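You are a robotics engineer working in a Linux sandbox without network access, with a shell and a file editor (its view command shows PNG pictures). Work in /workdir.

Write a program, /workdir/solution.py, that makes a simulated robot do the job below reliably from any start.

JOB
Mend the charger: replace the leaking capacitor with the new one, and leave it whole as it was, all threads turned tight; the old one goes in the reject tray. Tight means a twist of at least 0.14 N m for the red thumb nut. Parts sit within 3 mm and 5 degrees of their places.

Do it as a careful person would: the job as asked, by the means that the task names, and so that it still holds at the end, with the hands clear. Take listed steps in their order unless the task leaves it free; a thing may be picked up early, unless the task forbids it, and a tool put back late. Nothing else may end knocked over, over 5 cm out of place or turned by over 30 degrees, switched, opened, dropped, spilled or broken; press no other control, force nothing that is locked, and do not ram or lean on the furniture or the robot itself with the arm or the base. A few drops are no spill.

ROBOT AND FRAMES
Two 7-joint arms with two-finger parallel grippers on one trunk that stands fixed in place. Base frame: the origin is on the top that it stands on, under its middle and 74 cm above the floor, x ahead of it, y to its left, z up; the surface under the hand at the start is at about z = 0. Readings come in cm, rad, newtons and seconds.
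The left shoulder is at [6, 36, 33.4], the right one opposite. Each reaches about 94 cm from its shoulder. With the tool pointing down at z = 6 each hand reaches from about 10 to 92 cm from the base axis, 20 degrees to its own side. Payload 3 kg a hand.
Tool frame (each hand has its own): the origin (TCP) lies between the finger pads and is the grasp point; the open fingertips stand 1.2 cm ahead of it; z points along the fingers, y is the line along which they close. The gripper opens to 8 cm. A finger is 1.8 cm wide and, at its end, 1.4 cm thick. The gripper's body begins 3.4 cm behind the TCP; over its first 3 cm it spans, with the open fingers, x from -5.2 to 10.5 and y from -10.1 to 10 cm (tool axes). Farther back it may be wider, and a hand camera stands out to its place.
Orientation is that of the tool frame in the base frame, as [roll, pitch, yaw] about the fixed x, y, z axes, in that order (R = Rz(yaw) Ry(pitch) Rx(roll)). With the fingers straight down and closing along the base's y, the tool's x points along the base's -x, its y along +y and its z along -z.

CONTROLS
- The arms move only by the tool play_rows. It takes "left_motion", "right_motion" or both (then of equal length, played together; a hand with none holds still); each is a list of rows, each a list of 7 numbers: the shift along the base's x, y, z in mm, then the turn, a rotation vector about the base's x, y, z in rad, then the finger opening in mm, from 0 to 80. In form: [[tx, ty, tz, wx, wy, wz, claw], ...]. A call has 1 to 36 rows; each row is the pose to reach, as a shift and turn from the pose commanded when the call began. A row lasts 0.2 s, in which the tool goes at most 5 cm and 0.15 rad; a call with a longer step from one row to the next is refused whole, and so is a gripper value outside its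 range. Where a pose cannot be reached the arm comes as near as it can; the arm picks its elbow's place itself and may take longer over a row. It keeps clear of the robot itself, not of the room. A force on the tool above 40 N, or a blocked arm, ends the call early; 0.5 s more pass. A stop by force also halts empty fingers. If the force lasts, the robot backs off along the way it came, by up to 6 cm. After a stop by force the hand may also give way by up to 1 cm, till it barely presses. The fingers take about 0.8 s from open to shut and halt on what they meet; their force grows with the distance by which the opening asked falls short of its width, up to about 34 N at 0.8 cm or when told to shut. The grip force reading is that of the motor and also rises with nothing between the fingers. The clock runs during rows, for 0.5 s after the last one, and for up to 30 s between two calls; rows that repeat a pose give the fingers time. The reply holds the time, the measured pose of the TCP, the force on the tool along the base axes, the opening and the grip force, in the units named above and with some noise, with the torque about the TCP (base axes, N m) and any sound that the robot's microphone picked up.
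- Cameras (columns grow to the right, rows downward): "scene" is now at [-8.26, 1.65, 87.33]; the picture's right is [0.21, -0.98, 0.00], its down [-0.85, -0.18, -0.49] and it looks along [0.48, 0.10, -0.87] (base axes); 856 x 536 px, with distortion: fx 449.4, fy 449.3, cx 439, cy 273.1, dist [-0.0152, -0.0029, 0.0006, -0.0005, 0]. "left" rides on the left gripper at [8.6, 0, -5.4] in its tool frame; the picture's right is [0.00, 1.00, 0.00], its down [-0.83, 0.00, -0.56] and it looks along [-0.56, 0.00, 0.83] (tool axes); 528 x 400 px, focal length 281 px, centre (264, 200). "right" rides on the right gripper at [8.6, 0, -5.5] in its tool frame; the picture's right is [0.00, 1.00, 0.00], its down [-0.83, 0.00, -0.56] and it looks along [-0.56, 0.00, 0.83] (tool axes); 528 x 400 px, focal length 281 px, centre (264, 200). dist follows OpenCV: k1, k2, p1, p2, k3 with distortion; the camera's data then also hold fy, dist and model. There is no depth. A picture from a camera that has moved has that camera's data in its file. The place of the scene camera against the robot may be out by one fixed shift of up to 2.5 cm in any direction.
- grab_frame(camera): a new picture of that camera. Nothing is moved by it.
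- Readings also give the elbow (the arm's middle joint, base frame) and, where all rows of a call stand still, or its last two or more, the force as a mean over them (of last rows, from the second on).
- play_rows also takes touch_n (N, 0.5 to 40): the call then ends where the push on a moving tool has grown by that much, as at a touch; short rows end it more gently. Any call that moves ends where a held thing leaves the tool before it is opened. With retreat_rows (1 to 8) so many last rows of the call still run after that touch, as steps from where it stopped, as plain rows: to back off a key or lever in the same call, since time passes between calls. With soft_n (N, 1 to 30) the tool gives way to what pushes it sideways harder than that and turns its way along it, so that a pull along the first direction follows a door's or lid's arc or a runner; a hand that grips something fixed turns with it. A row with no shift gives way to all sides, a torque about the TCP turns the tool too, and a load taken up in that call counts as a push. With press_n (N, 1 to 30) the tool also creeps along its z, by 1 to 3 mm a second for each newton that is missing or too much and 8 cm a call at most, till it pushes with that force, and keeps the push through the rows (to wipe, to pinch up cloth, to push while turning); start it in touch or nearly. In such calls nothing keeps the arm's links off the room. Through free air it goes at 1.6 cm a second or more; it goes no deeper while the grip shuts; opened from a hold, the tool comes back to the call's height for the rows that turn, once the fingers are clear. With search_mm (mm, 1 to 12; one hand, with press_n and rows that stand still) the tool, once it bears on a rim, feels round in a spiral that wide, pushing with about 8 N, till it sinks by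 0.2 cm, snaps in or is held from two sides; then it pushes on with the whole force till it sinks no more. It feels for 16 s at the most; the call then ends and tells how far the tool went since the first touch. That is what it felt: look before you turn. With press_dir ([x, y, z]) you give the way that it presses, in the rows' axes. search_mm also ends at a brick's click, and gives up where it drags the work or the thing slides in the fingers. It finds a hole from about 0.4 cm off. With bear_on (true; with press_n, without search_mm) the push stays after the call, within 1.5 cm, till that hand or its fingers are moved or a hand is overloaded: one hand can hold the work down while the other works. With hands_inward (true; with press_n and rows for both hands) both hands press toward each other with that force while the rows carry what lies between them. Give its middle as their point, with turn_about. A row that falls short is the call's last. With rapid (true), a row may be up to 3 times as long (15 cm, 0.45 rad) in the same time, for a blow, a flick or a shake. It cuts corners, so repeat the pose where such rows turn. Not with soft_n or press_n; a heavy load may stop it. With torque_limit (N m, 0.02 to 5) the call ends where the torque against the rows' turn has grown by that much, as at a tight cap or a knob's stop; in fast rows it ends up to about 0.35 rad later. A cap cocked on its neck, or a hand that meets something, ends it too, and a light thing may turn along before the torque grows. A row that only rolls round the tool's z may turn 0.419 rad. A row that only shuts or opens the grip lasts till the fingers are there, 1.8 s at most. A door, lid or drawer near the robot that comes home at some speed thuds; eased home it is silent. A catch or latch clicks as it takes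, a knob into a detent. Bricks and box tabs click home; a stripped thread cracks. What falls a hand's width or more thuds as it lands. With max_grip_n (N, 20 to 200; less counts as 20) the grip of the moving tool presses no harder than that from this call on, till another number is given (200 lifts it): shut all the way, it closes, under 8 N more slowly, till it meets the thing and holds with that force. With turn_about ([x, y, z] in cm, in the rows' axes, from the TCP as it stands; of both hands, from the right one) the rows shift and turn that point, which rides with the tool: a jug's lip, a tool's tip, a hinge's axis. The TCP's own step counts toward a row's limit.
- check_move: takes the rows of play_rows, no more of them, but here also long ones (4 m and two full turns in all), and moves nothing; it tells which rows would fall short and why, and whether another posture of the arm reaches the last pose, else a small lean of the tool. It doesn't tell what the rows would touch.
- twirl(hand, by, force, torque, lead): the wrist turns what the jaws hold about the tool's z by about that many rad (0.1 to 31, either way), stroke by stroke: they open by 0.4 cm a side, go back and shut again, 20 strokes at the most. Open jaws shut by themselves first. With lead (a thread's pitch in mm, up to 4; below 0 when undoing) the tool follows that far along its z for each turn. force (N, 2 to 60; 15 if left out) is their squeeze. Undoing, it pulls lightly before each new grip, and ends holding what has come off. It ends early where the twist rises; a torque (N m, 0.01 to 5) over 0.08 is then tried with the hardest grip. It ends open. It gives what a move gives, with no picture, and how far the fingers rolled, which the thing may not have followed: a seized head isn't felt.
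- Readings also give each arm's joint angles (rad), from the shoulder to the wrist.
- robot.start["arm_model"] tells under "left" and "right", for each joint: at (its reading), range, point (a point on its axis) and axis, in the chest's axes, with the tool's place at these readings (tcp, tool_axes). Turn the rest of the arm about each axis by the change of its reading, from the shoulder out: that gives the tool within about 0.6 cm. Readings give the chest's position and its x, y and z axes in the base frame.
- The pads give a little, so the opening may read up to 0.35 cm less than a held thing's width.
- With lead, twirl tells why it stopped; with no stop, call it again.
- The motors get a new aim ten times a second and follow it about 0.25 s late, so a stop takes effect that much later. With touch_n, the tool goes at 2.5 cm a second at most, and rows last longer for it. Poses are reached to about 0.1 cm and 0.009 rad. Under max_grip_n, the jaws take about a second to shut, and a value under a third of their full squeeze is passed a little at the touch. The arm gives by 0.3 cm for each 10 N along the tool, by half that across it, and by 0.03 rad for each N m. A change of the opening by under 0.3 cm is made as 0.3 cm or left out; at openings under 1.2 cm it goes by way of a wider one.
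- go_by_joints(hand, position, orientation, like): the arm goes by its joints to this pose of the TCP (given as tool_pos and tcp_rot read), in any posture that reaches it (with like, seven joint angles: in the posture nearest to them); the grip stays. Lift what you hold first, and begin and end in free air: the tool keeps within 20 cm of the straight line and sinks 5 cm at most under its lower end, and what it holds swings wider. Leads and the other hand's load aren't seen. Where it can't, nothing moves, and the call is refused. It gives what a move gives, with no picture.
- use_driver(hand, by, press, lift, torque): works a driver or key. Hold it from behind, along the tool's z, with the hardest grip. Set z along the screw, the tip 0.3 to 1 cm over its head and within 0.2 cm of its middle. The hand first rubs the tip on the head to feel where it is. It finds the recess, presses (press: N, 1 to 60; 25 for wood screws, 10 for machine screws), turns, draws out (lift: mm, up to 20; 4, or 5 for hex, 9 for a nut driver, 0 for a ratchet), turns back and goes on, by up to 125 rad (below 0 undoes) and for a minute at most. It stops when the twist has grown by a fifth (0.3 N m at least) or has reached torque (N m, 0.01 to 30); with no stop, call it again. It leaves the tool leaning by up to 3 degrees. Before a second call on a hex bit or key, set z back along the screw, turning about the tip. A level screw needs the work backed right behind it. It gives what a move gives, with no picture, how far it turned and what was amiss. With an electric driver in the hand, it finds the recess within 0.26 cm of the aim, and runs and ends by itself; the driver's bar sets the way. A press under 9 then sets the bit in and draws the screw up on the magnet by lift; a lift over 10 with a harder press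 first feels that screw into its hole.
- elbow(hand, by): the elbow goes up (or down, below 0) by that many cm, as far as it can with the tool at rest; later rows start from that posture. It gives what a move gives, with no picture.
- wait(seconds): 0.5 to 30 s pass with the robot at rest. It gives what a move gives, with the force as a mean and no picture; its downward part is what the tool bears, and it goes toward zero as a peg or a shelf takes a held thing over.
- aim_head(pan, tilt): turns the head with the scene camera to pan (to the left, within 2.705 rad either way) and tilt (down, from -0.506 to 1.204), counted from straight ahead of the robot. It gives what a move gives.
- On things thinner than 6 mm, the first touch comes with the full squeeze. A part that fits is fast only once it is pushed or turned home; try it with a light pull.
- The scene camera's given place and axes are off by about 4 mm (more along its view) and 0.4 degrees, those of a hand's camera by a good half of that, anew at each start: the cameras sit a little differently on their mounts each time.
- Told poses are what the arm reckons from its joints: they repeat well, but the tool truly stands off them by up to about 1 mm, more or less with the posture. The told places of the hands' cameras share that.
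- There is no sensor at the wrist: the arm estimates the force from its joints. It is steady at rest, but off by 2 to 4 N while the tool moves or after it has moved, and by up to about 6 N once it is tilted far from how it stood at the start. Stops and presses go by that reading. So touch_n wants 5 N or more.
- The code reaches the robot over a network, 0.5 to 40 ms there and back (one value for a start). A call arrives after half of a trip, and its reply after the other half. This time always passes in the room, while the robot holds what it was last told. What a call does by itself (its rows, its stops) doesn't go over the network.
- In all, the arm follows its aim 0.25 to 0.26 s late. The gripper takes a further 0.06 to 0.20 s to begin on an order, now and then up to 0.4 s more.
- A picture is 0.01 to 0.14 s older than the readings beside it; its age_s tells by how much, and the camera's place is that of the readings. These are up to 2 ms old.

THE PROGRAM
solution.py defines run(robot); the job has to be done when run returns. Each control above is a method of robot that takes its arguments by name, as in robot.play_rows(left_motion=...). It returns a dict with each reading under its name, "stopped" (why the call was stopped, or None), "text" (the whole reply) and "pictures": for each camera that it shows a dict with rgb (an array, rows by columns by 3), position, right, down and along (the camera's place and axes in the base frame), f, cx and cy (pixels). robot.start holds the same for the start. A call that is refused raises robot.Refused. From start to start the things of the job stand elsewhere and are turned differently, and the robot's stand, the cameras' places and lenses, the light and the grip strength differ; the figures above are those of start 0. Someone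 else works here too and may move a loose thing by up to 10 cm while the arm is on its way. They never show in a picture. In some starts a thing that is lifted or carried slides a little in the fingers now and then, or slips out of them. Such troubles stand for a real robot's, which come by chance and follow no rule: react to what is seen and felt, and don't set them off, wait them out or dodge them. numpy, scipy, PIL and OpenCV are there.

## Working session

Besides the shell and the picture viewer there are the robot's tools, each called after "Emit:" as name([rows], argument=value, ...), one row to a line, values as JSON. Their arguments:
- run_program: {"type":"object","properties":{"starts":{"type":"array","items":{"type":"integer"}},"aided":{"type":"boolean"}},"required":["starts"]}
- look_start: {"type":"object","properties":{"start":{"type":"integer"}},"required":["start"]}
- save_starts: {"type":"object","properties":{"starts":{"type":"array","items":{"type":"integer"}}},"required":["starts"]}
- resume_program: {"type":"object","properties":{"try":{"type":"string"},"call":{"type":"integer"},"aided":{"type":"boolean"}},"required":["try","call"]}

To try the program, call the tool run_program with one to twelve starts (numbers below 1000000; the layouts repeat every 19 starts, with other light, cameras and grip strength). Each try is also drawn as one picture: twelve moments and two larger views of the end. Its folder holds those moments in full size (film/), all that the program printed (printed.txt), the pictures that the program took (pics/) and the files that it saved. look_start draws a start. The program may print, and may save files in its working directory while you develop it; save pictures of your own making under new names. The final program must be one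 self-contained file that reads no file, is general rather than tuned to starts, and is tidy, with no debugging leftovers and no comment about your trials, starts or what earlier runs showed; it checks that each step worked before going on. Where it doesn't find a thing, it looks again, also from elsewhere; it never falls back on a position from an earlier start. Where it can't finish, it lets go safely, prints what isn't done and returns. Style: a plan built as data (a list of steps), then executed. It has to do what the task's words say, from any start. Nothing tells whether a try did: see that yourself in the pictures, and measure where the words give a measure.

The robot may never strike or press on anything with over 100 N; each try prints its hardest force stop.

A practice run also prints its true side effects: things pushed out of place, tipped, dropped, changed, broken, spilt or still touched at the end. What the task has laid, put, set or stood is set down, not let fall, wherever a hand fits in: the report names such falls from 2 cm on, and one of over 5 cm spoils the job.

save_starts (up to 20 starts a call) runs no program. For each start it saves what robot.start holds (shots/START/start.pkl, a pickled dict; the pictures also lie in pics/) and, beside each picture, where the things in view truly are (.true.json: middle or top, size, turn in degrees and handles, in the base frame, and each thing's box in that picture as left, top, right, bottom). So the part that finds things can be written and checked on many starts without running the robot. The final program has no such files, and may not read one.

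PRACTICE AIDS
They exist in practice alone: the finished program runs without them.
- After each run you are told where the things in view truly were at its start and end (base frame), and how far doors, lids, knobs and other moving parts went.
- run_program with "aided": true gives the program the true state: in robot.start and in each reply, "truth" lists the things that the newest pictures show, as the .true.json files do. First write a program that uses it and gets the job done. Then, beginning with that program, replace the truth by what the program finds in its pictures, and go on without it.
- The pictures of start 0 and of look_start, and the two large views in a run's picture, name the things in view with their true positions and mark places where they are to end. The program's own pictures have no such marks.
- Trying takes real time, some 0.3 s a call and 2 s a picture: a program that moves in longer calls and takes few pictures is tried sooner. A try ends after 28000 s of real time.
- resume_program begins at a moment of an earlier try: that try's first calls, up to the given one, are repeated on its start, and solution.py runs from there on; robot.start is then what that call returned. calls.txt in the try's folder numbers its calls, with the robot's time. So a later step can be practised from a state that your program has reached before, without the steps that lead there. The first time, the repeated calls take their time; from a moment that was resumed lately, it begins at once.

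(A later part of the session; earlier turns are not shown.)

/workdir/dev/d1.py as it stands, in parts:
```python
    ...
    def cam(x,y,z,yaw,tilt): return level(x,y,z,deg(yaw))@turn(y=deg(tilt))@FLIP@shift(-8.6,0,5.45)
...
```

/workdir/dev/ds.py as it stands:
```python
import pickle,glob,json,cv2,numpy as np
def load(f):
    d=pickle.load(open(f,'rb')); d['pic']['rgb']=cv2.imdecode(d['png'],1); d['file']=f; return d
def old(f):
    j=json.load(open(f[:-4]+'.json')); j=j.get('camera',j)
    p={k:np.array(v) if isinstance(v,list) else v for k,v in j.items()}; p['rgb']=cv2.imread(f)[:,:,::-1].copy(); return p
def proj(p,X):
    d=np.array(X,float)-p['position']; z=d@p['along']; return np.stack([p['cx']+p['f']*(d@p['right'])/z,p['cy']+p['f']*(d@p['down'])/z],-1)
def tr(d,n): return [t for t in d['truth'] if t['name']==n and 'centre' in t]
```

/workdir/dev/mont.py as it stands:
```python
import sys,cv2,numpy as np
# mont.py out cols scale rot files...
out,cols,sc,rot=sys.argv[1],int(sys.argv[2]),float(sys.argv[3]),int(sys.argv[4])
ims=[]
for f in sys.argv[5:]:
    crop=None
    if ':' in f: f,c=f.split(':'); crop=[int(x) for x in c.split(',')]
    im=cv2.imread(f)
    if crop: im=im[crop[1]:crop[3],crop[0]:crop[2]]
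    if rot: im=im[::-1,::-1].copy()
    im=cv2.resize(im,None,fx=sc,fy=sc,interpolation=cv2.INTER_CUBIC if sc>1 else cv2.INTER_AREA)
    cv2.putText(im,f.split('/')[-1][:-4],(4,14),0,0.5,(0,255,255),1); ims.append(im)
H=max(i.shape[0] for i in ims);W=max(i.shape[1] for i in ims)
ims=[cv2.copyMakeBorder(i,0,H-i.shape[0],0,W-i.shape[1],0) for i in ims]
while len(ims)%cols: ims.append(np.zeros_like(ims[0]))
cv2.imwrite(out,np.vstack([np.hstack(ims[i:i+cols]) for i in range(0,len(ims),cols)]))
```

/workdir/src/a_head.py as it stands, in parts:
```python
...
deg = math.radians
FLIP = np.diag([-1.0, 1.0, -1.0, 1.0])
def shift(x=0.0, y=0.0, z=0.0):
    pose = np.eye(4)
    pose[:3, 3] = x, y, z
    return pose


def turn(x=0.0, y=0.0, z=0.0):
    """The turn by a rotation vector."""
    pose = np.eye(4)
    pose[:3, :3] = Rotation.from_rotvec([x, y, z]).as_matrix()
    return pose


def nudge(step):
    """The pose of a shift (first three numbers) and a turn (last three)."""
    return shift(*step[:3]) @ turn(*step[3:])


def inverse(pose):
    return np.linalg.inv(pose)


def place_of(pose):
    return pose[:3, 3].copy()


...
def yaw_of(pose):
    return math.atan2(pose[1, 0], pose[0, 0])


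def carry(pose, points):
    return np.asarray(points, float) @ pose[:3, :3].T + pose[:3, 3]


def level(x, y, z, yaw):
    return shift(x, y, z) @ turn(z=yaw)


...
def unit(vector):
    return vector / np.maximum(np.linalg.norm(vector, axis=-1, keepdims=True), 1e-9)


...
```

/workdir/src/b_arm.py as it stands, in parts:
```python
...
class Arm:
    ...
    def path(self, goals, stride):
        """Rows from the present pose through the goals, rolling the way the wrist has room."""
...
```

View /tmp/m.png

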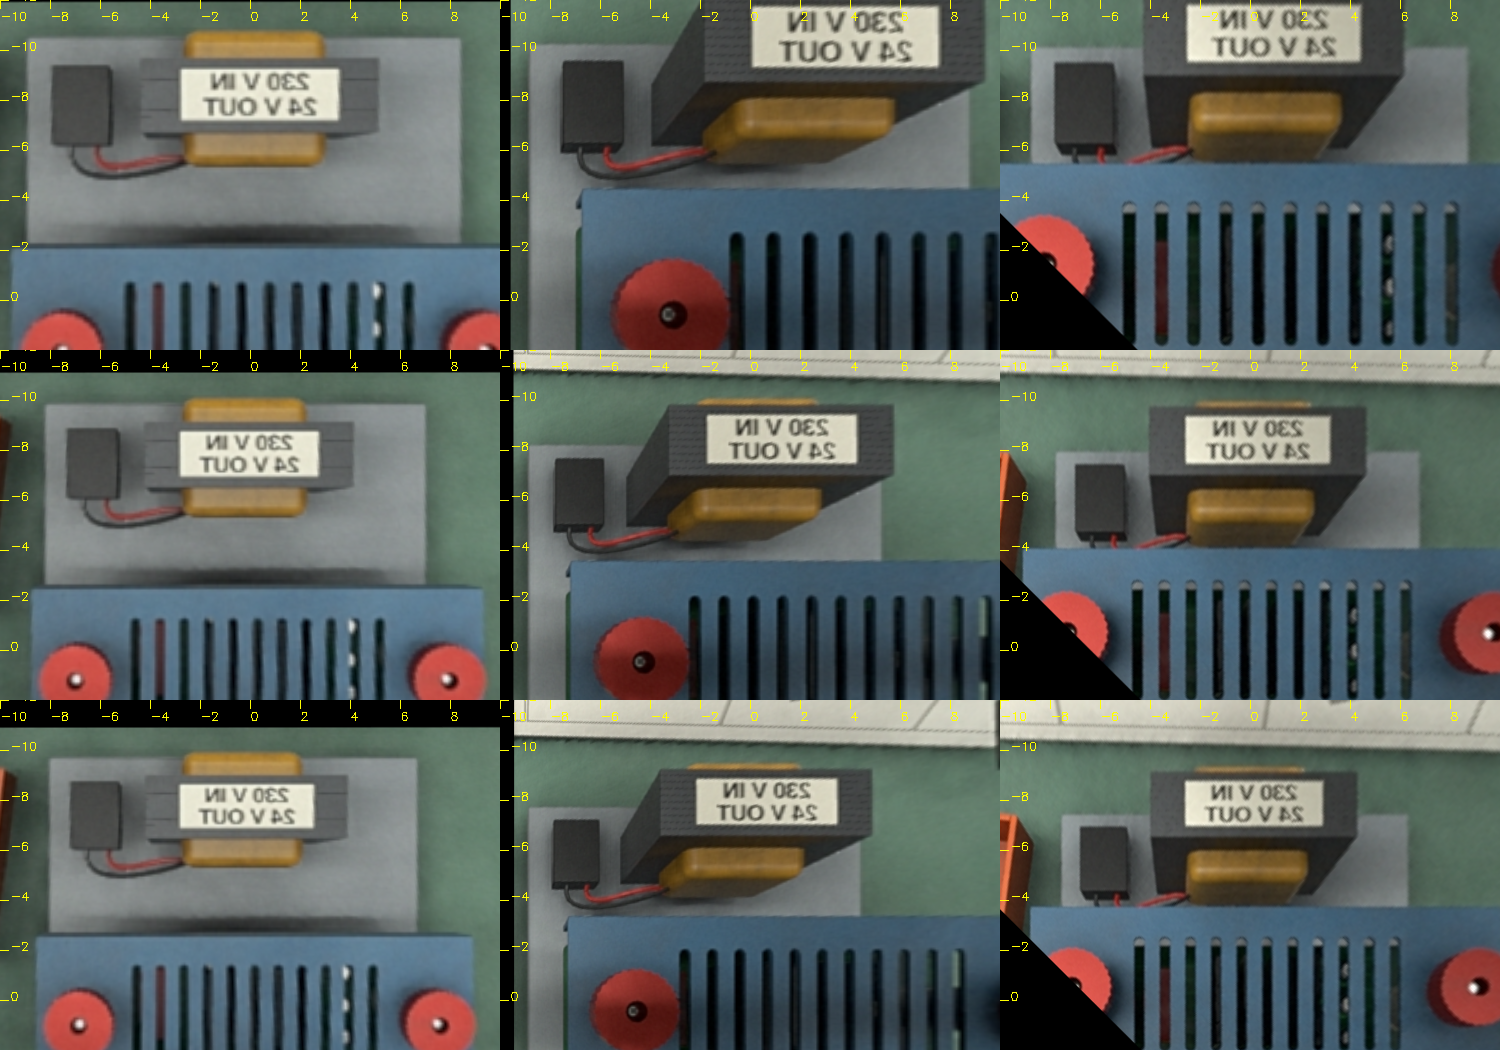

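```bash
cd /workdir && cat > src/c_view.py <<'E'


# ---------------------------------------------------------------- pictures

# Hue (degrees), saturation and lightness of each material, in log colour ratios against the mat.
COLOURS = {
    "mat": ((-165, -118), (0.14, 0.40), (-1.5, 1.0)),
    "green": ((-165, -115), (0.45, 9.0), (-2.0, 1.0)),
    "red": ((-24, 20), (0.40, 9.0), (-2.0, 1.5)),
    "orange": ((-55, -24), (0.40, 9.0), (-1.5, 1.5)),
    "beige": ((-115, -30), (0.04, 0.35), (-0.9, 1.5)),
    "steel blue": ((125, 175), (0.15, 0.75), (-1.5, 1.0)),
    "blue": ((95, 130), (0.45, 9.0), (-2.0, 1.0)),
    "grey": ((-180, 180), (0.0, 0.10), (-0.9, 1.0)),
    "white": ((-180, 180), (0.0, 0.22), (0.05, 3.0)),
    "dark": ((-180, 180), (0.0, 0.45), (-9.0, -0.6)),
}
MAT_TINT = np.array([-0.19, -0.15])


def tints(rgb):
    """Log red and log blue over green, and log brightness."""
    smooth = cv2.GaussianBlur(rgb.astype(np.float32), (0, 0), 1.0) + 4
    return np.log(np.dstack([smooth[..., 0] / smooth[..., 1], smooth[..., 2] / smooth[..., 1],
                             smooth.mean(axis=2)]))


def mat_colour(pictures):
    """The commonest greenish colour in these pictures, which serves as the white balance."""
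    values = np.vstack([tints(rgb)[::3, ::3].reshape(-1, 3) for rgb in pictures])
    values = values[(values[:, 0] + values[:, 1] < -0.18) & (values[:, 2] > 3.2)]
    centre = np.median(values, axis=0)
    for radius in (0.15, 0.08, 0.05):
        centre = np.median(values[np.linalg.norm(values[:, :2] - centre[:2], axis=1) < radius], axis=0)
    return centre


def hull_of(pixels):
    return cv2.convexHull(pixels.astype(np.float32), returnPoints=False)[:, 0]


class View:
    """A picture of a hand camera, with the pose that it was taken from."""

    def __init__(self, picture, arm):
        self.arm, self.tool, self.gap = arm, arm.pose, arm.gap
        self.rgb = picture["rgb"]
        self.smooth = cv2.GaussianBlur(self.rgb.astype(np.float32), (0, 0), 0.7)
        self.focal, self.centre = picture["f"], np.array([picture["cx"], picture["cy"]]) - 0.5
        self.told = shift(*picture["position"])
        axes = np.array([picture[name] for name in ("right", "down", "along")]).T
        self.told[:3, :3] = Rotation.from_matrix(axes).as_matrix()
        self.masks = {}
        self.hidden = self.cover([carry(self.tool, finger) for finger in fingers(self.gap)])

    @property
    def camera(self):
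        return self.told @ nudge(self.arm.mount)

    def project(self, points, camera=None):
        """Pixels of points in the base frame; those behind the camera land far outside."""
        local = carry(inverse(self.camera if camera is None else camera), points)
        return self.centre + self.focal * local[..., :2] / np.maximum(local[..., 2:], 0.01)

    def at_level(self, pixel, z):
        """The point at height z that a pixel shows."""
        camera = self.camera
        ray = camera[:3, :3] @ np.r_[(pixel - self.centre) / self.focal, 1.0]
        return place_of(camera) + ray * (z - camera[2, 3]) / min(ray[2], -1e-3)

    def cover(self, solids):
        """The mask of the pixels that these convex solids cover."""
        mask = np.zeros(self.rgb.shape[:2], np.uint8)
        for corners in solids:
            pixels = np.clip(self.project(corners), -5000, 5000)
            cv2.fillConvexPoly(mask, (8 * pixels[hull_of(pixels)]).round().astype(np.int32), 1, shift=3)
        return mask > 0

    def mask(self, colour):
        """The pixels of a material; None stands for any."""
        if not self.masks:
            tint = tints(self.rgb) - self.arm.white
            red, blue = tint[..., 0] + MAT_TINT[0], tint[..., 1] + MAT_TINT[1]
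            values = np.degrees(np.arctan2(blue, red)), np.hypot(red, blue), tint[..., 2]
            for name, ranges in COLOURS.items():
                self.masks[name] = np.all([(low <= value) & (value <= high)
                                           for value, (low, high) in zip(values, ranges)], axis=0)
        return self.masks[colour]

    def read(self, mask, pixels, beyond=False):
        """A mask's values at the pixels."""
        return map_coordinates(mask.view(np.uint8), [pixels[..., 1], pixels[..., 0]], order=0,
                               cval=beyond) > 0

    def shows_mat_behind(self, points):
        return self.read(self.mask("mat") & ~self.hidden, self.project(points))

    def edges(self, pixels, normals, inside, outside, reach):
        """How far along each normal the one material gives way to the other; NaN where it does not."""
        steps = np.arange(-reach - 3, reach + 3.1, 0.5)
        line = pixels[:, None] + steps[None, :, None] * normals[:, None]
        colour = cv2.remap(self.smooth, line.astype(np.float32), None, cv2.INTER_CUBIC)
        slope = np.linalg.norm(np.gradient(colour, 0.5, axis=1), axis=2)
        within = self.read(self.mask(inside), line)
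        beyond = self.read(self.mask(outside), line) if outside else ~within
        seen = ~self.read(self.hidden, line, beyond=True)
        within, beyond = within & seen, beyond & seen
        fits = (within[:, :-12] | within[:, 2:-10]) & (beyond[:, 12:] | beyond[:, 10:-2])
        before, peak, after = slope[:, 5:-7], slope[:, 6:-6], slope[:, 7:-5]
        merit = peak * fits * (peak >= before) * (peak > after) / (1 + (steps[6:-6] / reach) ** 2)
        best = np.arange(len(pixels)), merit.argmax(axis=1)
        bend = np.minimum(before[best] + after[best] - 2 * peak[best], -1e-6)
        offset = steps[6:-6][best[1]] + 0.25 * (before[best] - after[best]) / bend
        return np.where(merit[best] > 1.0, offset, np.nan)


# ---------------------------------------------------------------- fitting outlines

Patch = namedtuple("Patch", "corners colour around", defaults=(None,))


def outline(view, patches, pose):
    """For each patch, points on its visible outline (part frame), their pixels and outward normals.

    Patches are convex and listed from the bottom up. A flat one shows only from above.
    """
    eye = carry(inverse(pose), place_of(view.camera))
    shown = [patch for patch in patches if np.ptp(patch.corners[:, 2]) > 0 or eye[2] > patch.corners[0, 2]]
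    rims = []
    for patch in shown:
        pixels = np.clip(view.project(carry(pose, patch.corners)), -5000, 5000)
        order = hull_of(pixels)
        rims.append((patch.corners[np.r_[order, order[0]]], pixels[np.r_[order, order[0]]]))
    for index, (patch, (corners, rim)) in enumerate(zip(shown, rims)):
        sides = np.diff(rim, axis=0)
        run = np.r_[0, np.cumsum(np.linalg.norm(sides, axis=1))]
        along = np.interp(np.arange(1.0, run[-1], 3.0), run, np.arange(len(run)))
        side, part = along.astype(int), (along % 1)[:, None]
        points = corners[side] * (1 - part) + corners[side + 1] * part
        pixels = view.project(carry(pose, points))
        normals = unit(sides[side] @ [[0, -1], [1, 0]])
        keep = ~view.read(view.hidden, pixels + 3 * normals, beyond=True)
        for other, (_, cover) in enumerate(rims):
            if other > index or (other < index and shown[other].colour == patch.colour):
                edge = np.diff(cover, axis=0) @ [[0, -1], [1, 0]]
                probe = pixels + 2 * normals
                keep &= (probe @ edge.T > (cover[:-1] * edge).sum(axis=1)).any(axis=1)
        if keep.any():
            yield patch, points[keep], pixels[keep], normals[keep]


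Fit = namedtuple("Fit", "pose support mount")


def fit(patches, pose, views, slack, frame=None, mount_slack=(0,) * 6, reaches=(10, 5, 3, 2)):
    """Move a part so that its outlines meet the edges in the views.

    slack holds how far it may plausibly shift and turn along the axes of the frame (its own, if
    none is given), mount_slack the same for the camera on its mount. The support is the share of
    the outline that was found in place. A view may be paired with the pose of whatever carries
    the part in it.
    """
    frame = pose if frame is None else frame
    views = [view if isinstance(view, tuple) else (view, np.eye(4)) for view in views]
    scale = np.r_[slack, mount_slack].astype(float)
    free = scale > 0
    mount = views[0][0].arm.mount

    def unpack(values):
        step = np.zeros(12)
        step[free] = values * scale[free]
        return frame @ nudge(step[:6]) @ inverse(frame) @ pose, mount + step[6:]

    def misses(values, matches):
        moved, sitting = unpack(values)
        return np.concatenate([
            ((view.project(carry(carrier @ moved, points), view.told @ nudge(sitting)) - edge)
             * normals).sum(axis=1) for view, carrier, points, edge, normals in matches])

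    values, support = np.zeros(free.sum()), 0.0
    for reach in reaches:
        moved, views[0][0].arm.mount = unpack(values)
        matches, total = [], 0
        for view, carrier in views:
            for patch, points, pixels, normals in outline(view, patches, carrier @ moved):
                offsets = view.edges(pixels, normals, patch.colour, patch.around, reach)
                good = np.isfinite(offsets)
                total += len(points)
                matches.append((view, carrier, points[good],
                                (pixels + offsets[:, None] * normals)[good], normals[good]))
        views[0][0].arm.mount = mount
        if sum(len(match[2]) for match in matches) < 8:
            return Fit(pose, 0.0, mount)

        def cost(values):
            miss = misses(values, matches)
            return np.r_[miss / np.sqrt(1 + (4 * miss / reach) ** 2) / 1.5, values]
        values = least_squares(cost, values, diff_step=None, max_nfev=12, xtol=1e-4).x
        support = (np.abs(misses(values, matches)) < 1.2).sum() / total
    moved, sitting = unpack(values)
    return Fit(moved, support, sitting)
E
cat > src/d_parts.py <<'E'


# ---------------------------------------------------------------- the parts

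def box(x, y, z):
    """The corners of a box with these ranges; a single number is a half width."""
    ranges = [(-span, span) if np.isscalar(span) else span for span in (x, y, z)]
    return np.unique(np.array(list(itertools.product(*ranges)), float), axis=0)


def drum(radius, *heights, x=0.0):
    """The corners of an upright cylinder, or with one height of a disc."""
    angles = np.linspace(0, 2 * math.pi, 40, endpoint=False)
    return np.array([(x + radius * math.cos(a), radius * math.sin(a), z) for z in heights for a in angles])


def fingers(gap):
    """The solids of both fingers in the tool frame."""
    half = gap / 2
    tip = box(1.0, (half, half + 1.7), (-1.6, 1.3))
    link = np.vstack([box(1.1, (half + 0.3, half + 2.0), (-0.5, -0.5)),
                      box(1.8, (half + 2.0, half + 6.5), (-4.5, -4.5))])
    return [solid * [1, side, 1] for solid in (tip, link) for side in (-1, 1)]
E
cat > dev/vis.py <<'E'
import sys,os; sys.path.insert(0,'/workdir/dev')
import glob as _g
for _f in sorted(_g.glob('/workdir/src/*.py')): exec(compile(open(_f).read(),_f,'exec'),globals()) if False else None
exec(compile(''.join(open(_f).read() for _f in sorted(_g.glob('/workdir/src/*.py'))),'src','exec'),globals())
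from ds import load,old,tr,glob,pickle
np.set_printoptions(precision=2,suppress=True,linewidth=200)
class FakeArm:
    def __init__(s,side='right'): s.mount=np.zeros(6); s.white=None; s.side=side
def mkview(d,arm):
    arm.pose,arm.gap=d['pose'],d['gap']; v=View(d['pic'],arm); v.d=d; return v
def runviews(r,calibrated=False):
    arms={'left':FakeArm('left'),'right':FakeArm()}
    vs=[mkview(d,arms[d['side']]) for d in map(load,sorted(glob.glob(r+'/v*.pkl')))]
    for s,a in arms.items():
        p=[v for v in vs if v.arm is a]
        if p:
            a.white=p[-1].d.get('white'); 
            if a.white is None: a.white=mat_colour([v.rgb for v in p[:3]])
            if calibrated: a.mount=p[-1].d['mount']
    return vs
def oldview(f,arm,gap):
    p=old(f); cam=shift(*p['position']); cam[:3,:3]=np.array([p['right'],p['down'],p['along']]).T
    m=shift(8.6,0,-5.45); m[:3,:3]=np.array([[0,1,0],[-.8274,0,-.5617],[-.5617,0,.8274]]).T
    return mkview(dict(pic=p,pose=cam@inverse(m),gap=gap),arm)
def draw(v,items,sc=1,crop=None,reach=3):
    im=v.rgb[:,:,::-1].copy(); im[v.hidden]=im[v.hidden]//2+np.array([60,0,60],np.uint8)
    im=cv2.resize(im,None,fx=sc,fy=sc,interpolation=cv2.INTER_CUBIC); allp=[]
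    for patches,pose in items:
        for patch,pts,px,n in outline(v,patches,pose):
            o=v.edges(px,n,patch.colour,patch.around,reach); allp.append(px)
            for p,k in zip(px,o):
                c=(0,0,255) if not np.isfinite(k) else (0,255,0) if abs(k)<1.2 else (0,255,255)
                cv2.circle(im,tuple(((p+.5)*sc*8-4).round().astype(int).tolist()),8 if sc>1 else 5,c,-1,cv2.LINE_AA,3)
    if crop:
        c=(np.vstack(allp).mean(0) if allp else np.array([264,200]))*sc; w,h=crop
        im=cv2.getRectSubPix(im,(w,h),(float(np.clip(c[0],w/2,im.shape[1]-w/2)),float(np.clip(c[1],h/2,im.shape[0]-h/2))))
    return im
PAL={'mat':(90,140,90),'green':(0,255,0),'red':(0,0,255),'orange':(0,140,255),'beige':(120,220,240),'steel blue':(200,150,60),'blue':(255,0,0),'grey':(150,150,150),'white':(255,255,255),'dark':(50,50,50)}
def classes(v):
    im=np.zeros_like(v.rgb); im[:]=(120,0,120)
    for k in ('dark','grey','mat','green','red','orange','steel blue','blue','beige'): im[v.mask(k)]=PAL[k]
    im[v.mask('white')&(np.indices(im.shape[:2]).sum(0)%2==0)]=255
    return im
def sheet(ims,cols,out='/tmp/m.png',sc=1):
    H=max(i.shape[0] for i in ims);W=max(i.shape[1] for i in ims)
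    ims=[cv2.copyMakeBorder(i,0,H-i.shape[0],0,W-i.shape[1],0) for i in ims]
    while len(ims)%cols: ims.append(np.zeros_like(ims[0]))
    im=np.vstack([np.hstack(ims[i:i+cols]) for i in range(0,len(ims),cols)])
    cv2.imwrite(out,im if sc==1 else cv2.resize(im,None,fx=sc,fy=sc,interpolation=cv2.INTER_AREA))
def label(im,t): cv2.putText(im,t,(4,14),0,0.5,(0,255,255),1); return im
E
sed -i '/^for _f in sorted(_g.glob/d' dev/vis.py
cat > /tmp/t.py <<'E'
exec(open('/workdir/dev/vis.py').read())
vs=runviews('runs/017_start0'); a=vs[0].arm; print(a.white)
ims=[]
for f,g in (('008_start0/pics/111',1.43),('009_start0/pics/121',4.4),('009_start0/pics/140',2.95),('015_start0/pics/202',8)):
    v=oldview('runs/'+f+'_right.png',a,g); ims+=[draw(v,[]),classes(v)]
for r in ('018_start7','018_start16'):
    v=runviews('runs/'+r)[6]; ims+=[draw(v,[]),classes(v)]
sheet(ims,4,sc=.75)
E
python3 /tmp/t.py
```

```text
[-0.23 -0.14  4.69]
```

View /tmp/m.png

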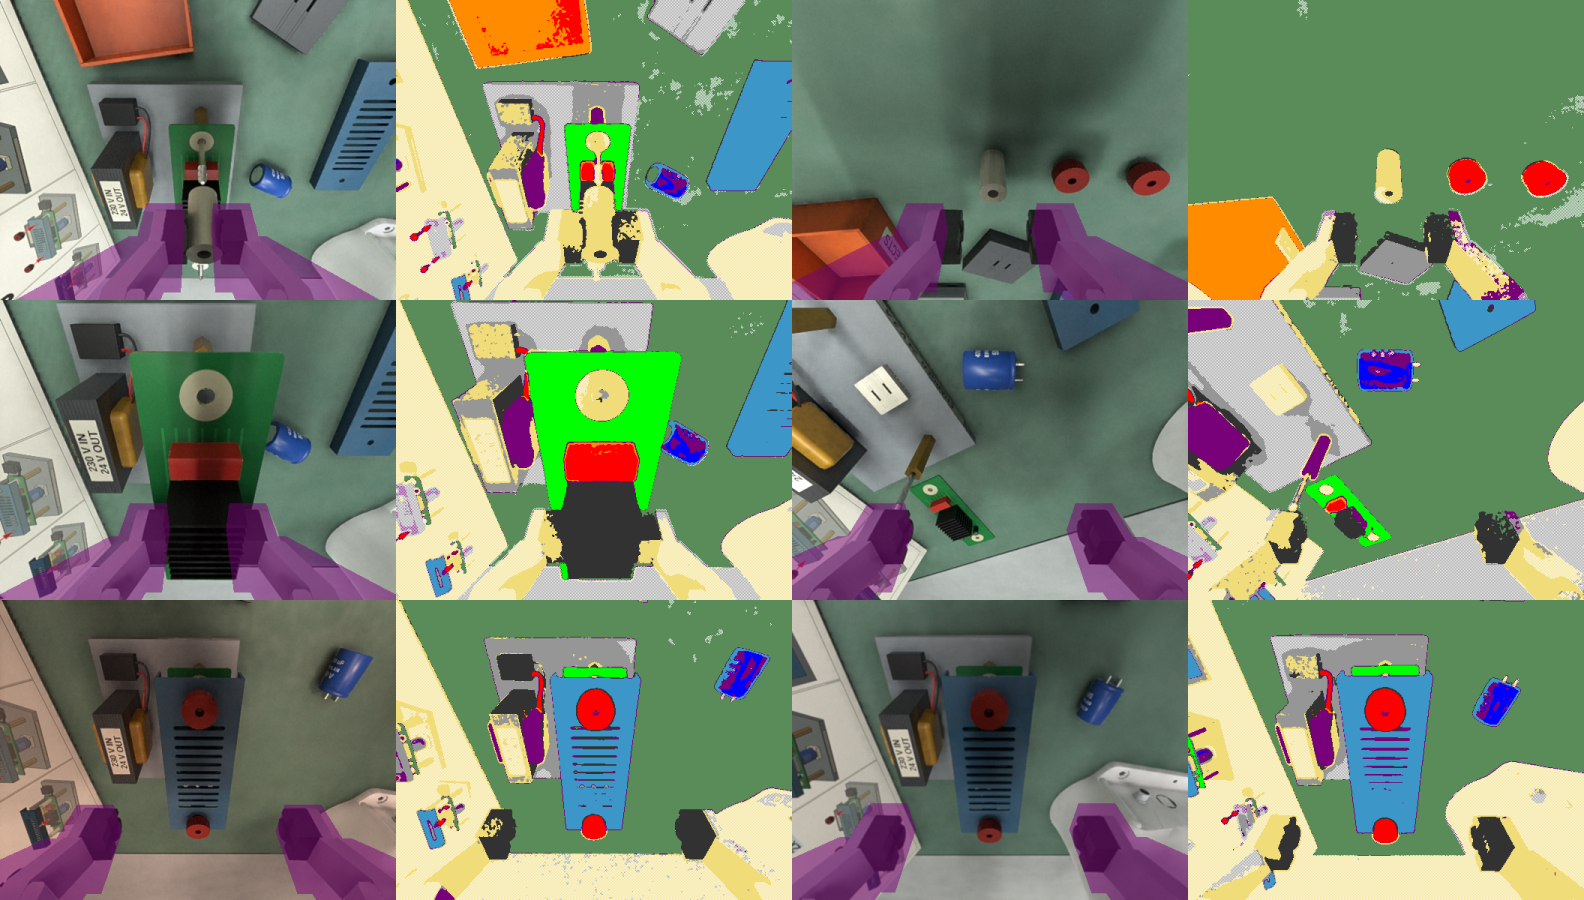

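```bash
cd /workdir && python3 dev/mont.py /tmp/m.png 4 2.4 0 runs/007_start0/pics/059_right.png:184,240,344,390 runs/007_start0/pics/063_right.png:184,240,344,390 runs/007_start0/pics/070_right.png:184,200,344,350 runs/007_start0/pics/077_right.png:184,170,344,320  runs/014_start0/pics/172_right.png:184,220,344,370 runs/015_start0/pics/202_right.png:40,50,200,200 runs/015_start0/pics/202_right.png:190,20,350,170 runs/009_start0/pics/136_right.png:184,130,344,280; python3 dev/mont.py /tmp/m2.png 3 0.8 0 runs/008_start0/pics/{089,091,093}_right.png; python3 -c "
import cv2,numpy as np
a,b=cv2.imread('/tmp/m.png'),cv2.imread('/tmp/m2.png'); b=cv2.copyMakeBorder(b,0,0,0,a.shape[1]-b.shape[1],0); cv2.imwrite('/tmp/m.png',np.vstack([a,b]))"
```

```text
(no output)
```

View /tmp/m.png

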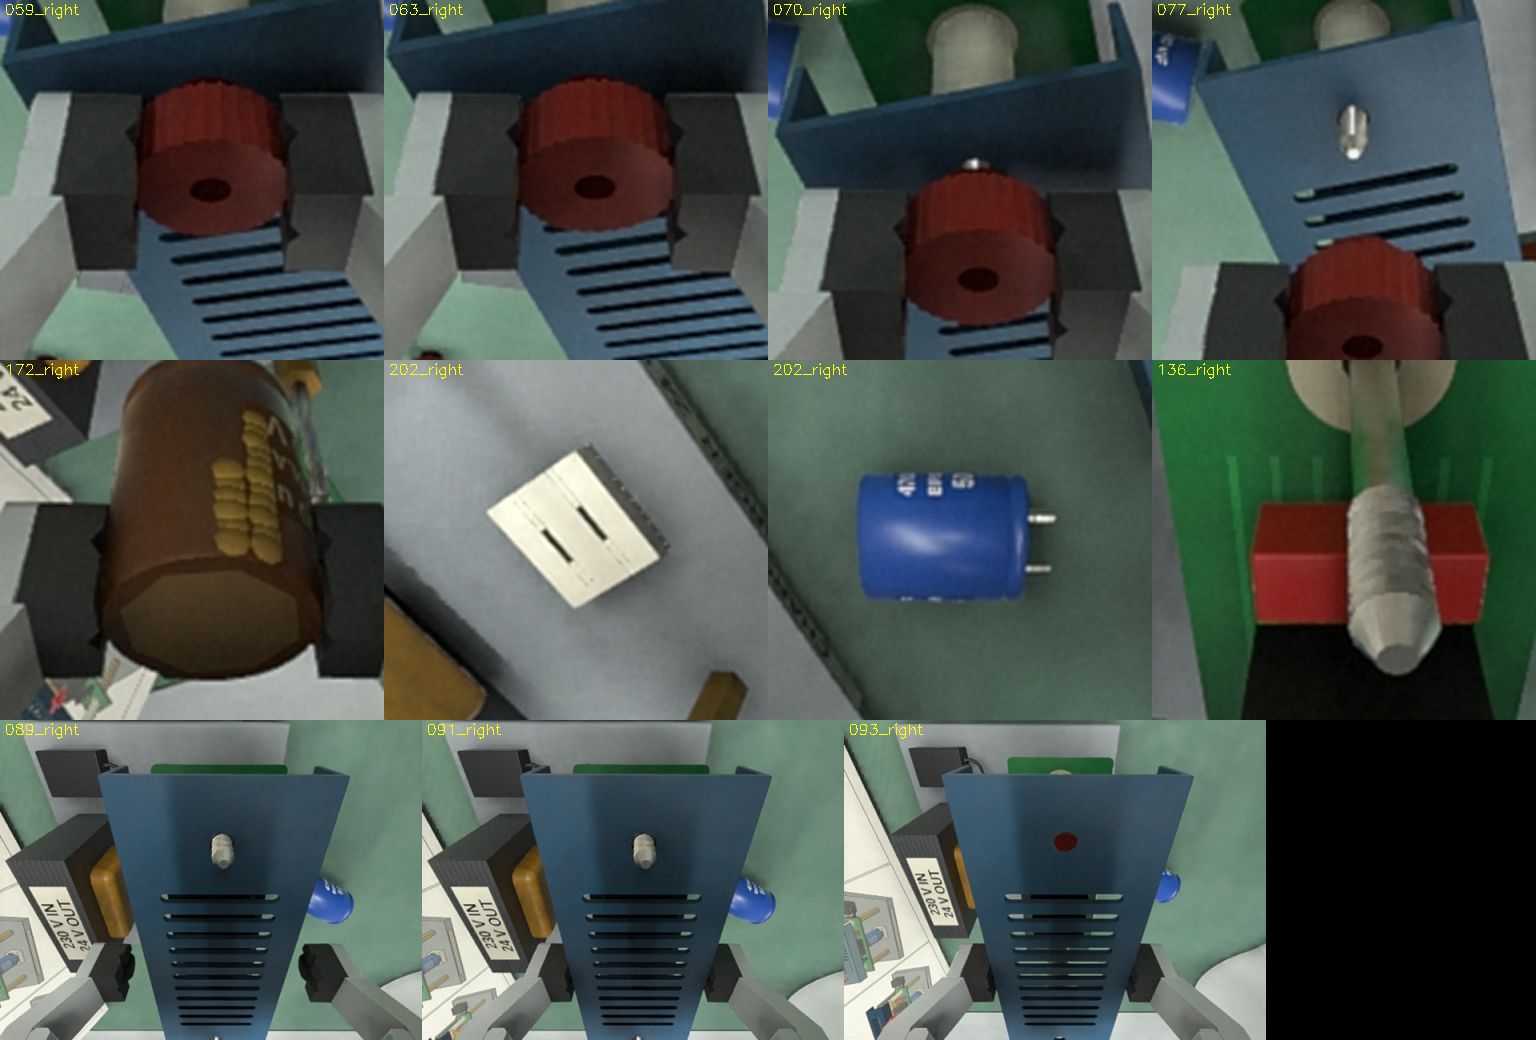

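```bash
cd /workdir && python3 - <<'E'
import re
s=open('src/c_view.py').read()
s=s.replace('''        within = self.read(self.mask(inside), line)
        beyond = self.read(self.mask(outside), line) if outside else ~within
        seen = ~self.read(self.hidden, line, beyond=True)
        within, beyond = within & seen, beyond & seen
        fits = (within[:, :-12] | within[:, 2:-10]) & (beyond[:, 12:] | beyond[:, 10:-2])
''','''        if inside in CONTRASTS:
            fits = CONTRASTS[inside] * (colour[:, 4:-8] - colour[:, 8:-4]).sum(axis=2) > 0
        else:
            within = self.read(self.mask(inside), line)
            beyond = self.read(self.mask(outside), line) if outside else ~within
            fits = (within[:, :-12] | within[:, 2:-10]) & (beyond[:, 12:] | beyond[:, 10:-2])
        fits &= ~self.read(self.hidden, line[:, 8:-4], beyond=True)
''')
s=s.replace('''MAT_TINT =''','''CONTRASTS = {"darker": -1, "lighter": 1}
MAT_TINT =''')
s=s.replace('"blue": ((95, 130), (0.45','"blue": ((95, 142), (0.50').replace('"steel blue": ((125, 175), (0.15, 0.75)','"steel blue": ((130, 175), (0.15, 0.65)')
s=s.replace('pixels + 3 * normals, beyond=True)','pixels + normals, beyond=True)')
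open('src/c_view.py','w').write(s)
s=open('src/d_parts.py').read()
s=s.replace('(half, half + 1.7), (-1.6, 1.3)','(half + 0.3, half + 1.7), (-1.6, 1.3)').replace('(half + 0.3, half + 2.0)','(half + 0.6, half + 2.0)')
open('src/d_parts.py','w').write(s)
E
cat > /tmp/t.py <<'E'
exec(open('/workdir/dev/vis.py').read())
P0=dict(px=8.5,py0=-10.2,py1=3.8,pz=1.2,lx=2.5,ly0=-8.45,ly1=-6.75,lz=7.0,gx=7.4,gy=2.75,gz0=8.67,gz1=10.25,nr=1.08,nz0=10.6,nz1=11.6,lcx=0,sx=5.8)
def model(P):
    g=type('P',(),P)
    return [Patch(box(g.px,(g.py0,g.py1),(0,g.pz)),'grey','mat'),Patch(box((g.lcx-g.lx,g.lcx+g.lx),(g.ly0,g.ly1),(g.lz,g.lz)),'lighter'),
      Patch(box(g.gx,(-g.gy,-g.gy+.2),(g.gz0,g.gz1)),'steel blue'),Patch(box(g.gx,(g.gy-.2,g.gy),(g.gz0,g.gz1)),'steel blue'),Patch(box(g.gx,g.gy,(g.gz1-.15,g.gz1)),'steel blue'),
      Patch(drum(g.nr,g.nz0,g.nz1,x=-g.sx),'red'),Patch(drum(g.nr,g.nz0,g.nz1,x=g.sx),'red')]
import time
R=[]
for r in sorted(glob.glob('runs/01[78]_start*')):
    vs=runviews(r); c=tr(vs[6].d,'charger')[0]['centre']; T=level(c[0]-3.2,c[1],0,deg(90))
    t=time.time(); f=fit(model(P0),T,vs[3:],(.5,.5,0,0,0,.05),mount_slack=(.3,.3,.3,.006,.006,.006)); vs[0].arm.mount=f.mount
    print(r,'%.2f'%f.support,place_of(f.pose)-place_of(T),'%.2f'%math.degrees(yaw_of(f.pose)-deg(90)),f.mount[:3],np.degrees(f.mount[3:]),'%.1fs'%(time.time()-t)); R.append((vs,f))
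vs,f=R[5]
sheet([draw(v,[(model(P0),f.pose)]) for v in vs[3:]],3)
# per-dimension sensitivity: linear joint solve over all starts
keys=list(P0)
for it in range(3):
    rows=[];rhs=[];n=len(R)
    for i,(vs,f) in enumerate(R):
        for v in vs[2:]:
            M=model(P0)
            for patch,pts,px,nr in outline(v,M,f.pose):
                o=v.edges(px,nr,patch.colour,patch.around,3); g=np.isfinite(o); pts,px,nr,o=pts[g],px[g],nr[g],o[g]
                if not len(o): continue
                k=[j for j,m in enumerate(M) if m is patch][0]; J=np.zeros((len(o),len(keys)+9*n))
                lo,hi=patch.corners.min(0),patch.corners.max(0); fr=(pts-lo)/np.maximum(hi-lo,1e-9)
                for j,key in enumerate(keys):
                    c2=model({**P0,key:P0[key]+.01})[k].corners; l2,h2=c2.min(0),c2.max(0)
                    J[:,j]=((v.project(carry(f.pose,l2+fr*(h2-l2)))-px)*nr).sum(1)/.01
                for j,a in enumerate((0,1,5)):
                    d=np.zeros(6);d[a]=1e-3; J[:,len(keys)+9*i+j]=((v.project(carry(f.pose@nudge(d),pts))-px)*nr).sum(1)/1e-3
                for a in range(6):
                    d=np.zeros(6);d[a]=1e-3; J[:,len(keys)+9*i+3+a]=((v.project(carry(f.pose,pts),v.told@nudge(v.arm.mount+d))-px)*nr).sum(1)/1e-3
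                w=1/np.sqrt(1+(o/.7)**2); rows.append(J*w[:,None]); rhs.append(o*w)
    pri=np.r_[[0.02 if k in('sx','nz1') else .5 for k in keys],np.tile([.3,.3,.05,.3,.3,.3,.006,.006,.006],n)]; pri[keys.index('sx')]=.002; pri[keys.index('nz1')]=.002
    A=np.vstack(rows+[np.diag(1/pri)]);b=np.r_[np.concatenate(rhs),np.zeros(len(pri))]
    x=np.linalg.lstsq(A,b,rcond=None)[0]; print('rms',np.std(b-A@x))
    P0={k:round(P0[k]+x[j],3) for j,k in enumerate(keys)}
    for i,(vs,f) in enumerate(R):
        d=x[len(keys)+9*i:][:9]; vs[0].arm.mount=vs[0].arm.mount+d[3:]; R[i]=(vs,f._replace(pose=f.pose@level(d[0],d[1],0,d[2])))
print({k:float(v) for k,v in P0.items()})
for vs,f in R: print(place_of(f.pose)[:2],'%.2f'%math.degrees(yaw_of(f.pose)),vs[0].arm.mount[:3],np.degrees(vs[0].arm.mount[3:]))
E
python3 /tmp/t.py
```

```text
runs/017_start0 0.70 [-0.06 -0.06  0.  ] 0.17 [-0.31  0.17  0.24] [ 0.01  0.18 -0.12] 1.1s
runs/017_start1 0.75 [-0.07  0.18  0.  ] 0.31 [-0.08 -0.27  0.17] [-0.02  0.38 -0.1 ] 1.3s
runs/017_start2 0.70 [0.1  0.09 0.  ] 0.09 [-0.01 -0.05  0.14] [ 0.1   0.13 -0.11] 1.4s
runs/018_start10 0.75 [ 0.15 -0.08  0.  ] -0.04 [ 0.13  0.14 -0.28] [ 0.28 -0.14 -0.13] 0.9s
runs/018_start13 0.75 [0.1  0.02 0.  ] 0.12 [0.11 0.3  0.11] [ 0.37  0.08 -0.13] 1.3s
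runs/018_start16 0.70 [0.17 0.01 0.  ] 0.13 [ 0.02 -0.06  0.41] [-0.02 -0.09 -0.17] 0.9s
runs/018_start17 0.78 [0.07 0.11 0.  ] -0.15 [0.17 0.08 0.14] [ 0.09 -0.17  0.03] 0.9s
runs/018_start3 0.79 [ 0.02 -0.04  0.  ] 0.05 [-0.45  0.07  0.23] [-0.12  0.07  0.27] 1.1s
runs/018_start6 0.74 [0.16 0.09 0.  ] 0.18 [-0.02  0.12  0.22] [0.39 0.33 0.17] 1.7s
runs/018_start7 0.74 [ 0.08 -0.1   0.  ] -0.17 [-0.15  0.08 -0.22] [-0.01  0.18  0.09] 2.1s
rms 0.33776971342825446
rms 0.34060324811008
rms 0.33565491565519184
{'px': 8.443, 'py0': -10.138, 'py1': 3.71, 'pz': 1.48, 'lx': 2.47, 'ly0': -8.313, 'ly1': -6.637, 'lz': 7.181, 'gx': 7.404, 'gy': 2.738, 'gz0': 8.567, 'gz1': 10.178, 'nr': 1.081, 'nz0': 10.689, 'nz1': 11.595, 'lcx': -0.009, 'sx': 5.797}
[32.75 14.92] 89.93 [-0.23  0.12  0.32] [-0.   -0.15  0.02]
[22.73 15.17] 90.12 [-0.01 -0.34  0.23] [-0.08  0.11  0.01]
[32.89 15.08] 90.15 [ 0.03 -0.09  0.2 ] [ 0.15 -0.04 -0.25]
[27.95 14.92] 89.85 [ 0.15  0.1  -0.22] [ 0.3  -0.21 -0.01]
[27.9  25.02] 90.14 [0.12 0.24 0.18] [ 0.33  0.09 -0.17]
[22.97 19.99] 89.98 [ 0.08 -0.14  0.48] [-0.15 -0.3  -0.09]
[32.87 15.1 ] 89.87 [0.16 0.04 0.21] [ 0.09 -0.11  0.01]
[22.82 14.96] 89.98 [-0.41 -0.    0.28] [-0.22 -0.07  0.24]
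[27.95 15.08] 90.07 [0.02 0.03 0.29] [0.2  0.22 0.2 ]
[32.87 14.89] 89.76 [-0.1   0.02 -0.16] [-0.06  0.02  0.09]
```

View /tmp/m.png

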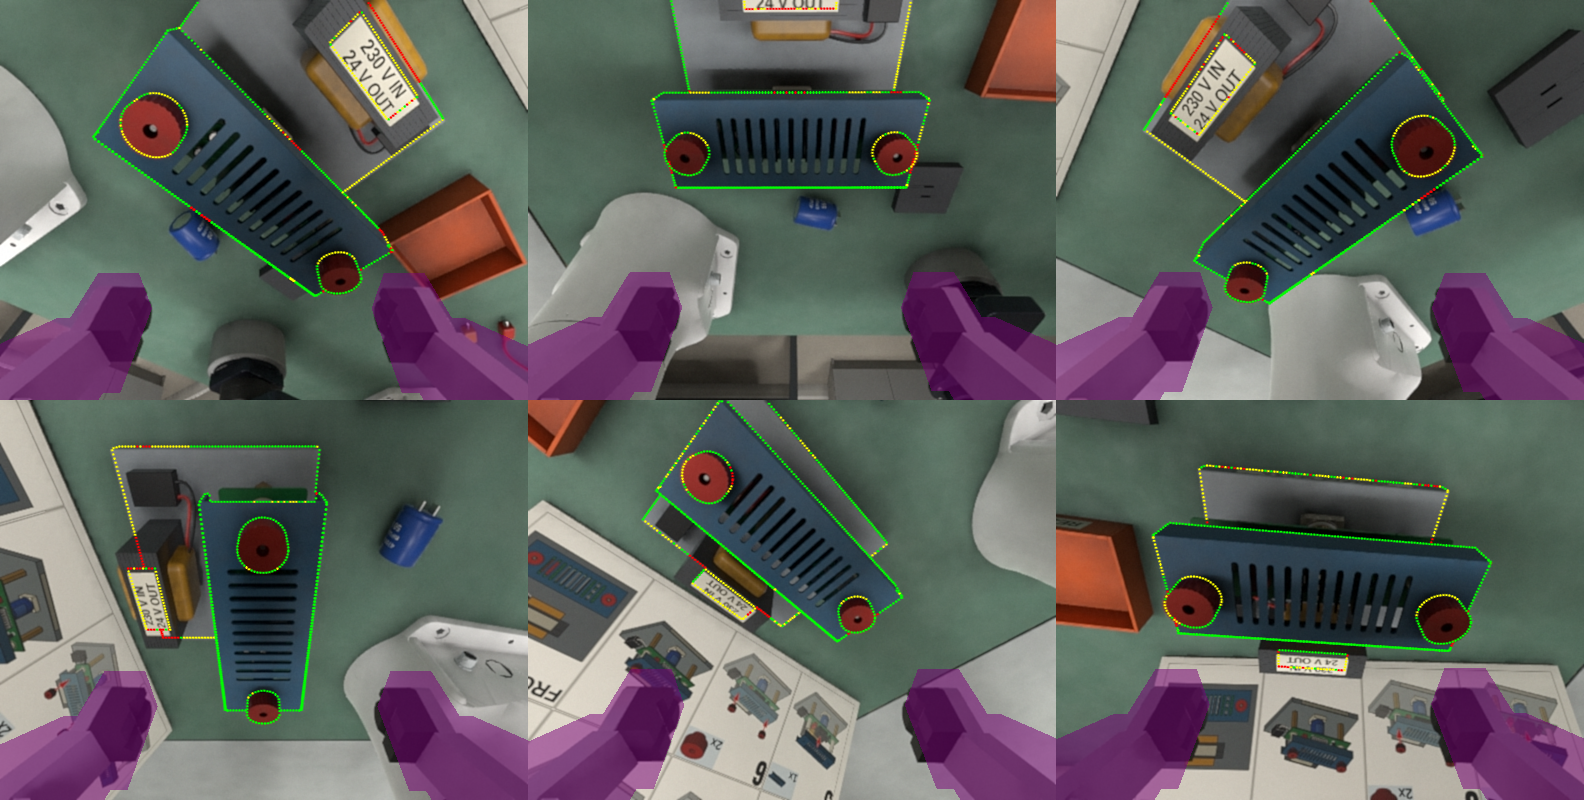

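```bash
cd /workdir && cat >> dev/vis.py <<'E'
def dims(model,P0,obs,fixed=(),iters=(8,5,3,3)):
    "obs: list of [views,pose,slack]; refines the dimensions and the poses together"
    keys=[k for k in P0 if k not in fixed]; n=len(obs); mk=lambda P:model(type('P',(),P)); P0=dict(P0)
    for reach in iters:
        rows=[];rhs=[];M=mk(P0); Md={key:mk({**P0,key:P0[key]+.01}) for key in keys}
        for i,(vs,pose,slack) in enumerate(obs):
            for v in vs:
                for patch,pts,px,nr in outline(v,M,pose):
                    o=v.edges(px,nr,patch.colour,patch.around,reach); g=np.isfinite(o); pts,px,nr,o=pts[g],px[g],nr[g],o[g]
                    if not len(o): continue
                    k=[j for j,m in enumerate(M) if m is patch][0]; J=np.zeros((len(o),len(keys)+6*n))
                    lo,hi=patch.corners.min(0),patch.corners.max(0); fr=(pts-lo)/np.maximum(hi-lo,1e-9)
                    for j,key in enumerate(keys):
                        c2=Md[key][k].corners; l2,h2=c2.min(0),c2.max(0)
                        J[:,j]=((v.project(carry(pose,l2+fr*(h2-l2)))-px)*nr).sum(1)/.01
                    for a in range(6):
                        d=np.zeros(6);d[a]=1e-3; J[:,len(keys)+6*i+a]=((v.project(carry(pose@nudge(d),pts))-px)*nr).sum(1)/1e-3
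                    w=1/np.sqrt(1+(o/(reach/4))**2); rows.append(J*w[:,None]); rhs.append(o*w)
        pri=np.r_[[.3]*len(keys),np.concatenate([np.maximum(o[2],1e-6) for o in obs])]
        A=np.vstack(rows+[np.diag(1/pri)]);b=np.r_[np.concatenate(rhs),np.zeros(len(pri))]
        x=np.linalg.lstsq(A,b,rcond=None)[0]
        for j,k in enumerate(keys): P0[k]=round(float(P0[k]+x[j]),3)
        for i,o in enumerate(obs): o[1]=o[1]@nudge(x[len(keys)+6*i:][:6])
    print('rms %.2f'%np.std(b-A@x),P0); return mk(P0)
E
cat > /tmp/t.py <<'E'
exec(open('/workdir/dev/vis.py').read())
vs=runviews('runs/017_start0'); a=vs[0].arm; a.mount=np.r_[-.23,.12,.32,np.radians([0,-.15,.02])]
V=lambda f,g:oldview('runs/'+f.replace('/','_start0/pics/')+'_right.png',a,g)
C=level(32.75,14.92,0,deg(90)); flat=(.3,.3,0,0,0,.03); ims=[]
def show(M,obs,sc=1,crop=(396,300)):
    for vs,p,s in obs:
        print('   ',place_of(p),'%.1f'%math.degrees(yaw_of(p)))
        for v in vs[:2]: ims.append(draw(v,[(M,p)],sc,crop))
board=lambda g:[Patch(box(g.x,g.y,(0,.16)),'green'),Patch(drum(g.r,.17,x=-5.8),'beige','green'),Patch(drum(g.r,.17,x=5.8),'beige','green'),
   Patch(box((g.r0,g.r1),g.ry,(.16,g.rz)),'red'),Patch(box((g.h0,g.h1),g.hy,(.16,g.hz)),'dark')]
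obs=[[[V('009/134',8),V('009/136',6)],C@shift(z=6.7),flat],[[V('015/202',8),V('015/206',8)],level(38,33,0,deg(90)),flat],[[V('009/140',2.95)],V('009/140',2.95).tool@FLIP@shift(z=-1.8),(.3,.3,.05,0,0,.03)]]
M=dims(board,dict(x=7.2,y=2.4,r=.95,r0=-3.7,r1=-2.8,ry=1.2,rz=1.4,h0=-2.2,h1=2.2,hy=1.5,hz=2.5),obs); show(M,obs)
sl=lambda g:[Patch(drum(g.r,0,g.h),'beige'),Patch(drum(g.b,g.h+.01),'darker')]
obs=[[[V('009/121',3.5),V('015/193',8)],level(26,-11,0,0),(.3,.3,0,0,0,0)],[[V('008/111',1.43)],V('008/111',1.43).tool@FLIP@shift(z=-2.72),(.3,.1,.03,0,0,0)]]
M=dims(sl,dict(r=.75,h=3.2,b=.3),obs); show(M,obs,2)
so=lambda g:[Patch(box(g.x,g.y,(g.z,g.z)),'lighter')]+[Patch(box(g.sx,(s*g.sy-g.w,s*g.sy+g.w),(g.z+.01,g.z+.01)),'darker') for s in(-1,1)]
obs=[[[V('015/202',8),V('015/198',8),V('015/206',8)],C,flat]]
M=dims(so,dict(x=1.3,y=1.2,z=2.5,sx=.45,sy=.55,w=.08),obs,iters=(8,5,2,2)); show(M,obs,3)
cap=lambda g:[Patch(drum(g.r,0,g.h),'blue')]
obs=[[[V('015/202',8),V('015/206',8),V('015/193',8)]+vs[3:],level(24.1,18.1,1.5,deg(151))@turn(y=-math.pi/2)@shift(z=-1.65),(0,.3,.3,.1,0,0)]]
M=dims(cap,dict(r=1.5,h=4.0),obs); show(M,obs,2)
nut=lambda g:[Patch(drum(g.cr,0,g.z0),'red'),Patch(drum(g.r,g.z0,1.35),'red'),Patch(drum(g.b,1.36),'darker')]
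obs=[[[V('009/121',3.5),V('015/193',8)],level(21,-10,0,0),(.3,.3,0,0,0,0)],[[V('009/121',3.5)],level(16,-10,0,0),(.3,.3,0,0,0,0)],[[V('007/070',2)],V('007/070',2).tool@FLIP@shift(z=-1.45),(.3,.1,.1,0,0,0)]]
M=dims(nut,dict(cr=.7,z0=.45,r=1.08,b=.28),obs); show(M,obs,2)
sheet(ims,4)
E
python3 /tmp/t.py
```

```text
rms 0.32 {'x': 7.181, 'y': 2.382, 'r': 0.902, 'r0': -3.79, 'r1': -2.973, 'ry': 1.32, 'rz': 1.16, 'h0': -2.023, 'h1': 2.048, 'hy': 1.482, 'hz': 2.408}
    [32.77 14.92  6.7 ] 89.8
    [37.93 32.91 -0.  ] 90.0
    [32.78 14.97 12.17] 89.8
rms 0.33 {'r': 0.749, 'h': 3.172, 'b': 0.285}
    [ 26.03 -11.    -0.  ] 0.0
    [32.77  9.12 12.39] 90.0
rms 0.19 {'x': 1.505, 'y': 1.507, 'z': 2.42, 'sx': 0.478, 'sy': 0.601, 'w': 0.096}
    [32.71 14.91 -0.  ] 89.8
rms 0.41 {'r': 1.426, 'h': 3.912}
    [22.69 18.83  1.5 ] -32.3
rms 0.36 {'cr': 0.71, 'z0': 0.447, 'r': 1.082, 'b': 0.261}
    [ 21.02 -10.24   0.  ] 0.0
    [ 15.94 -10.01   0.  ] -0.0
    [32.75 20.68 10.63] -104.6
```

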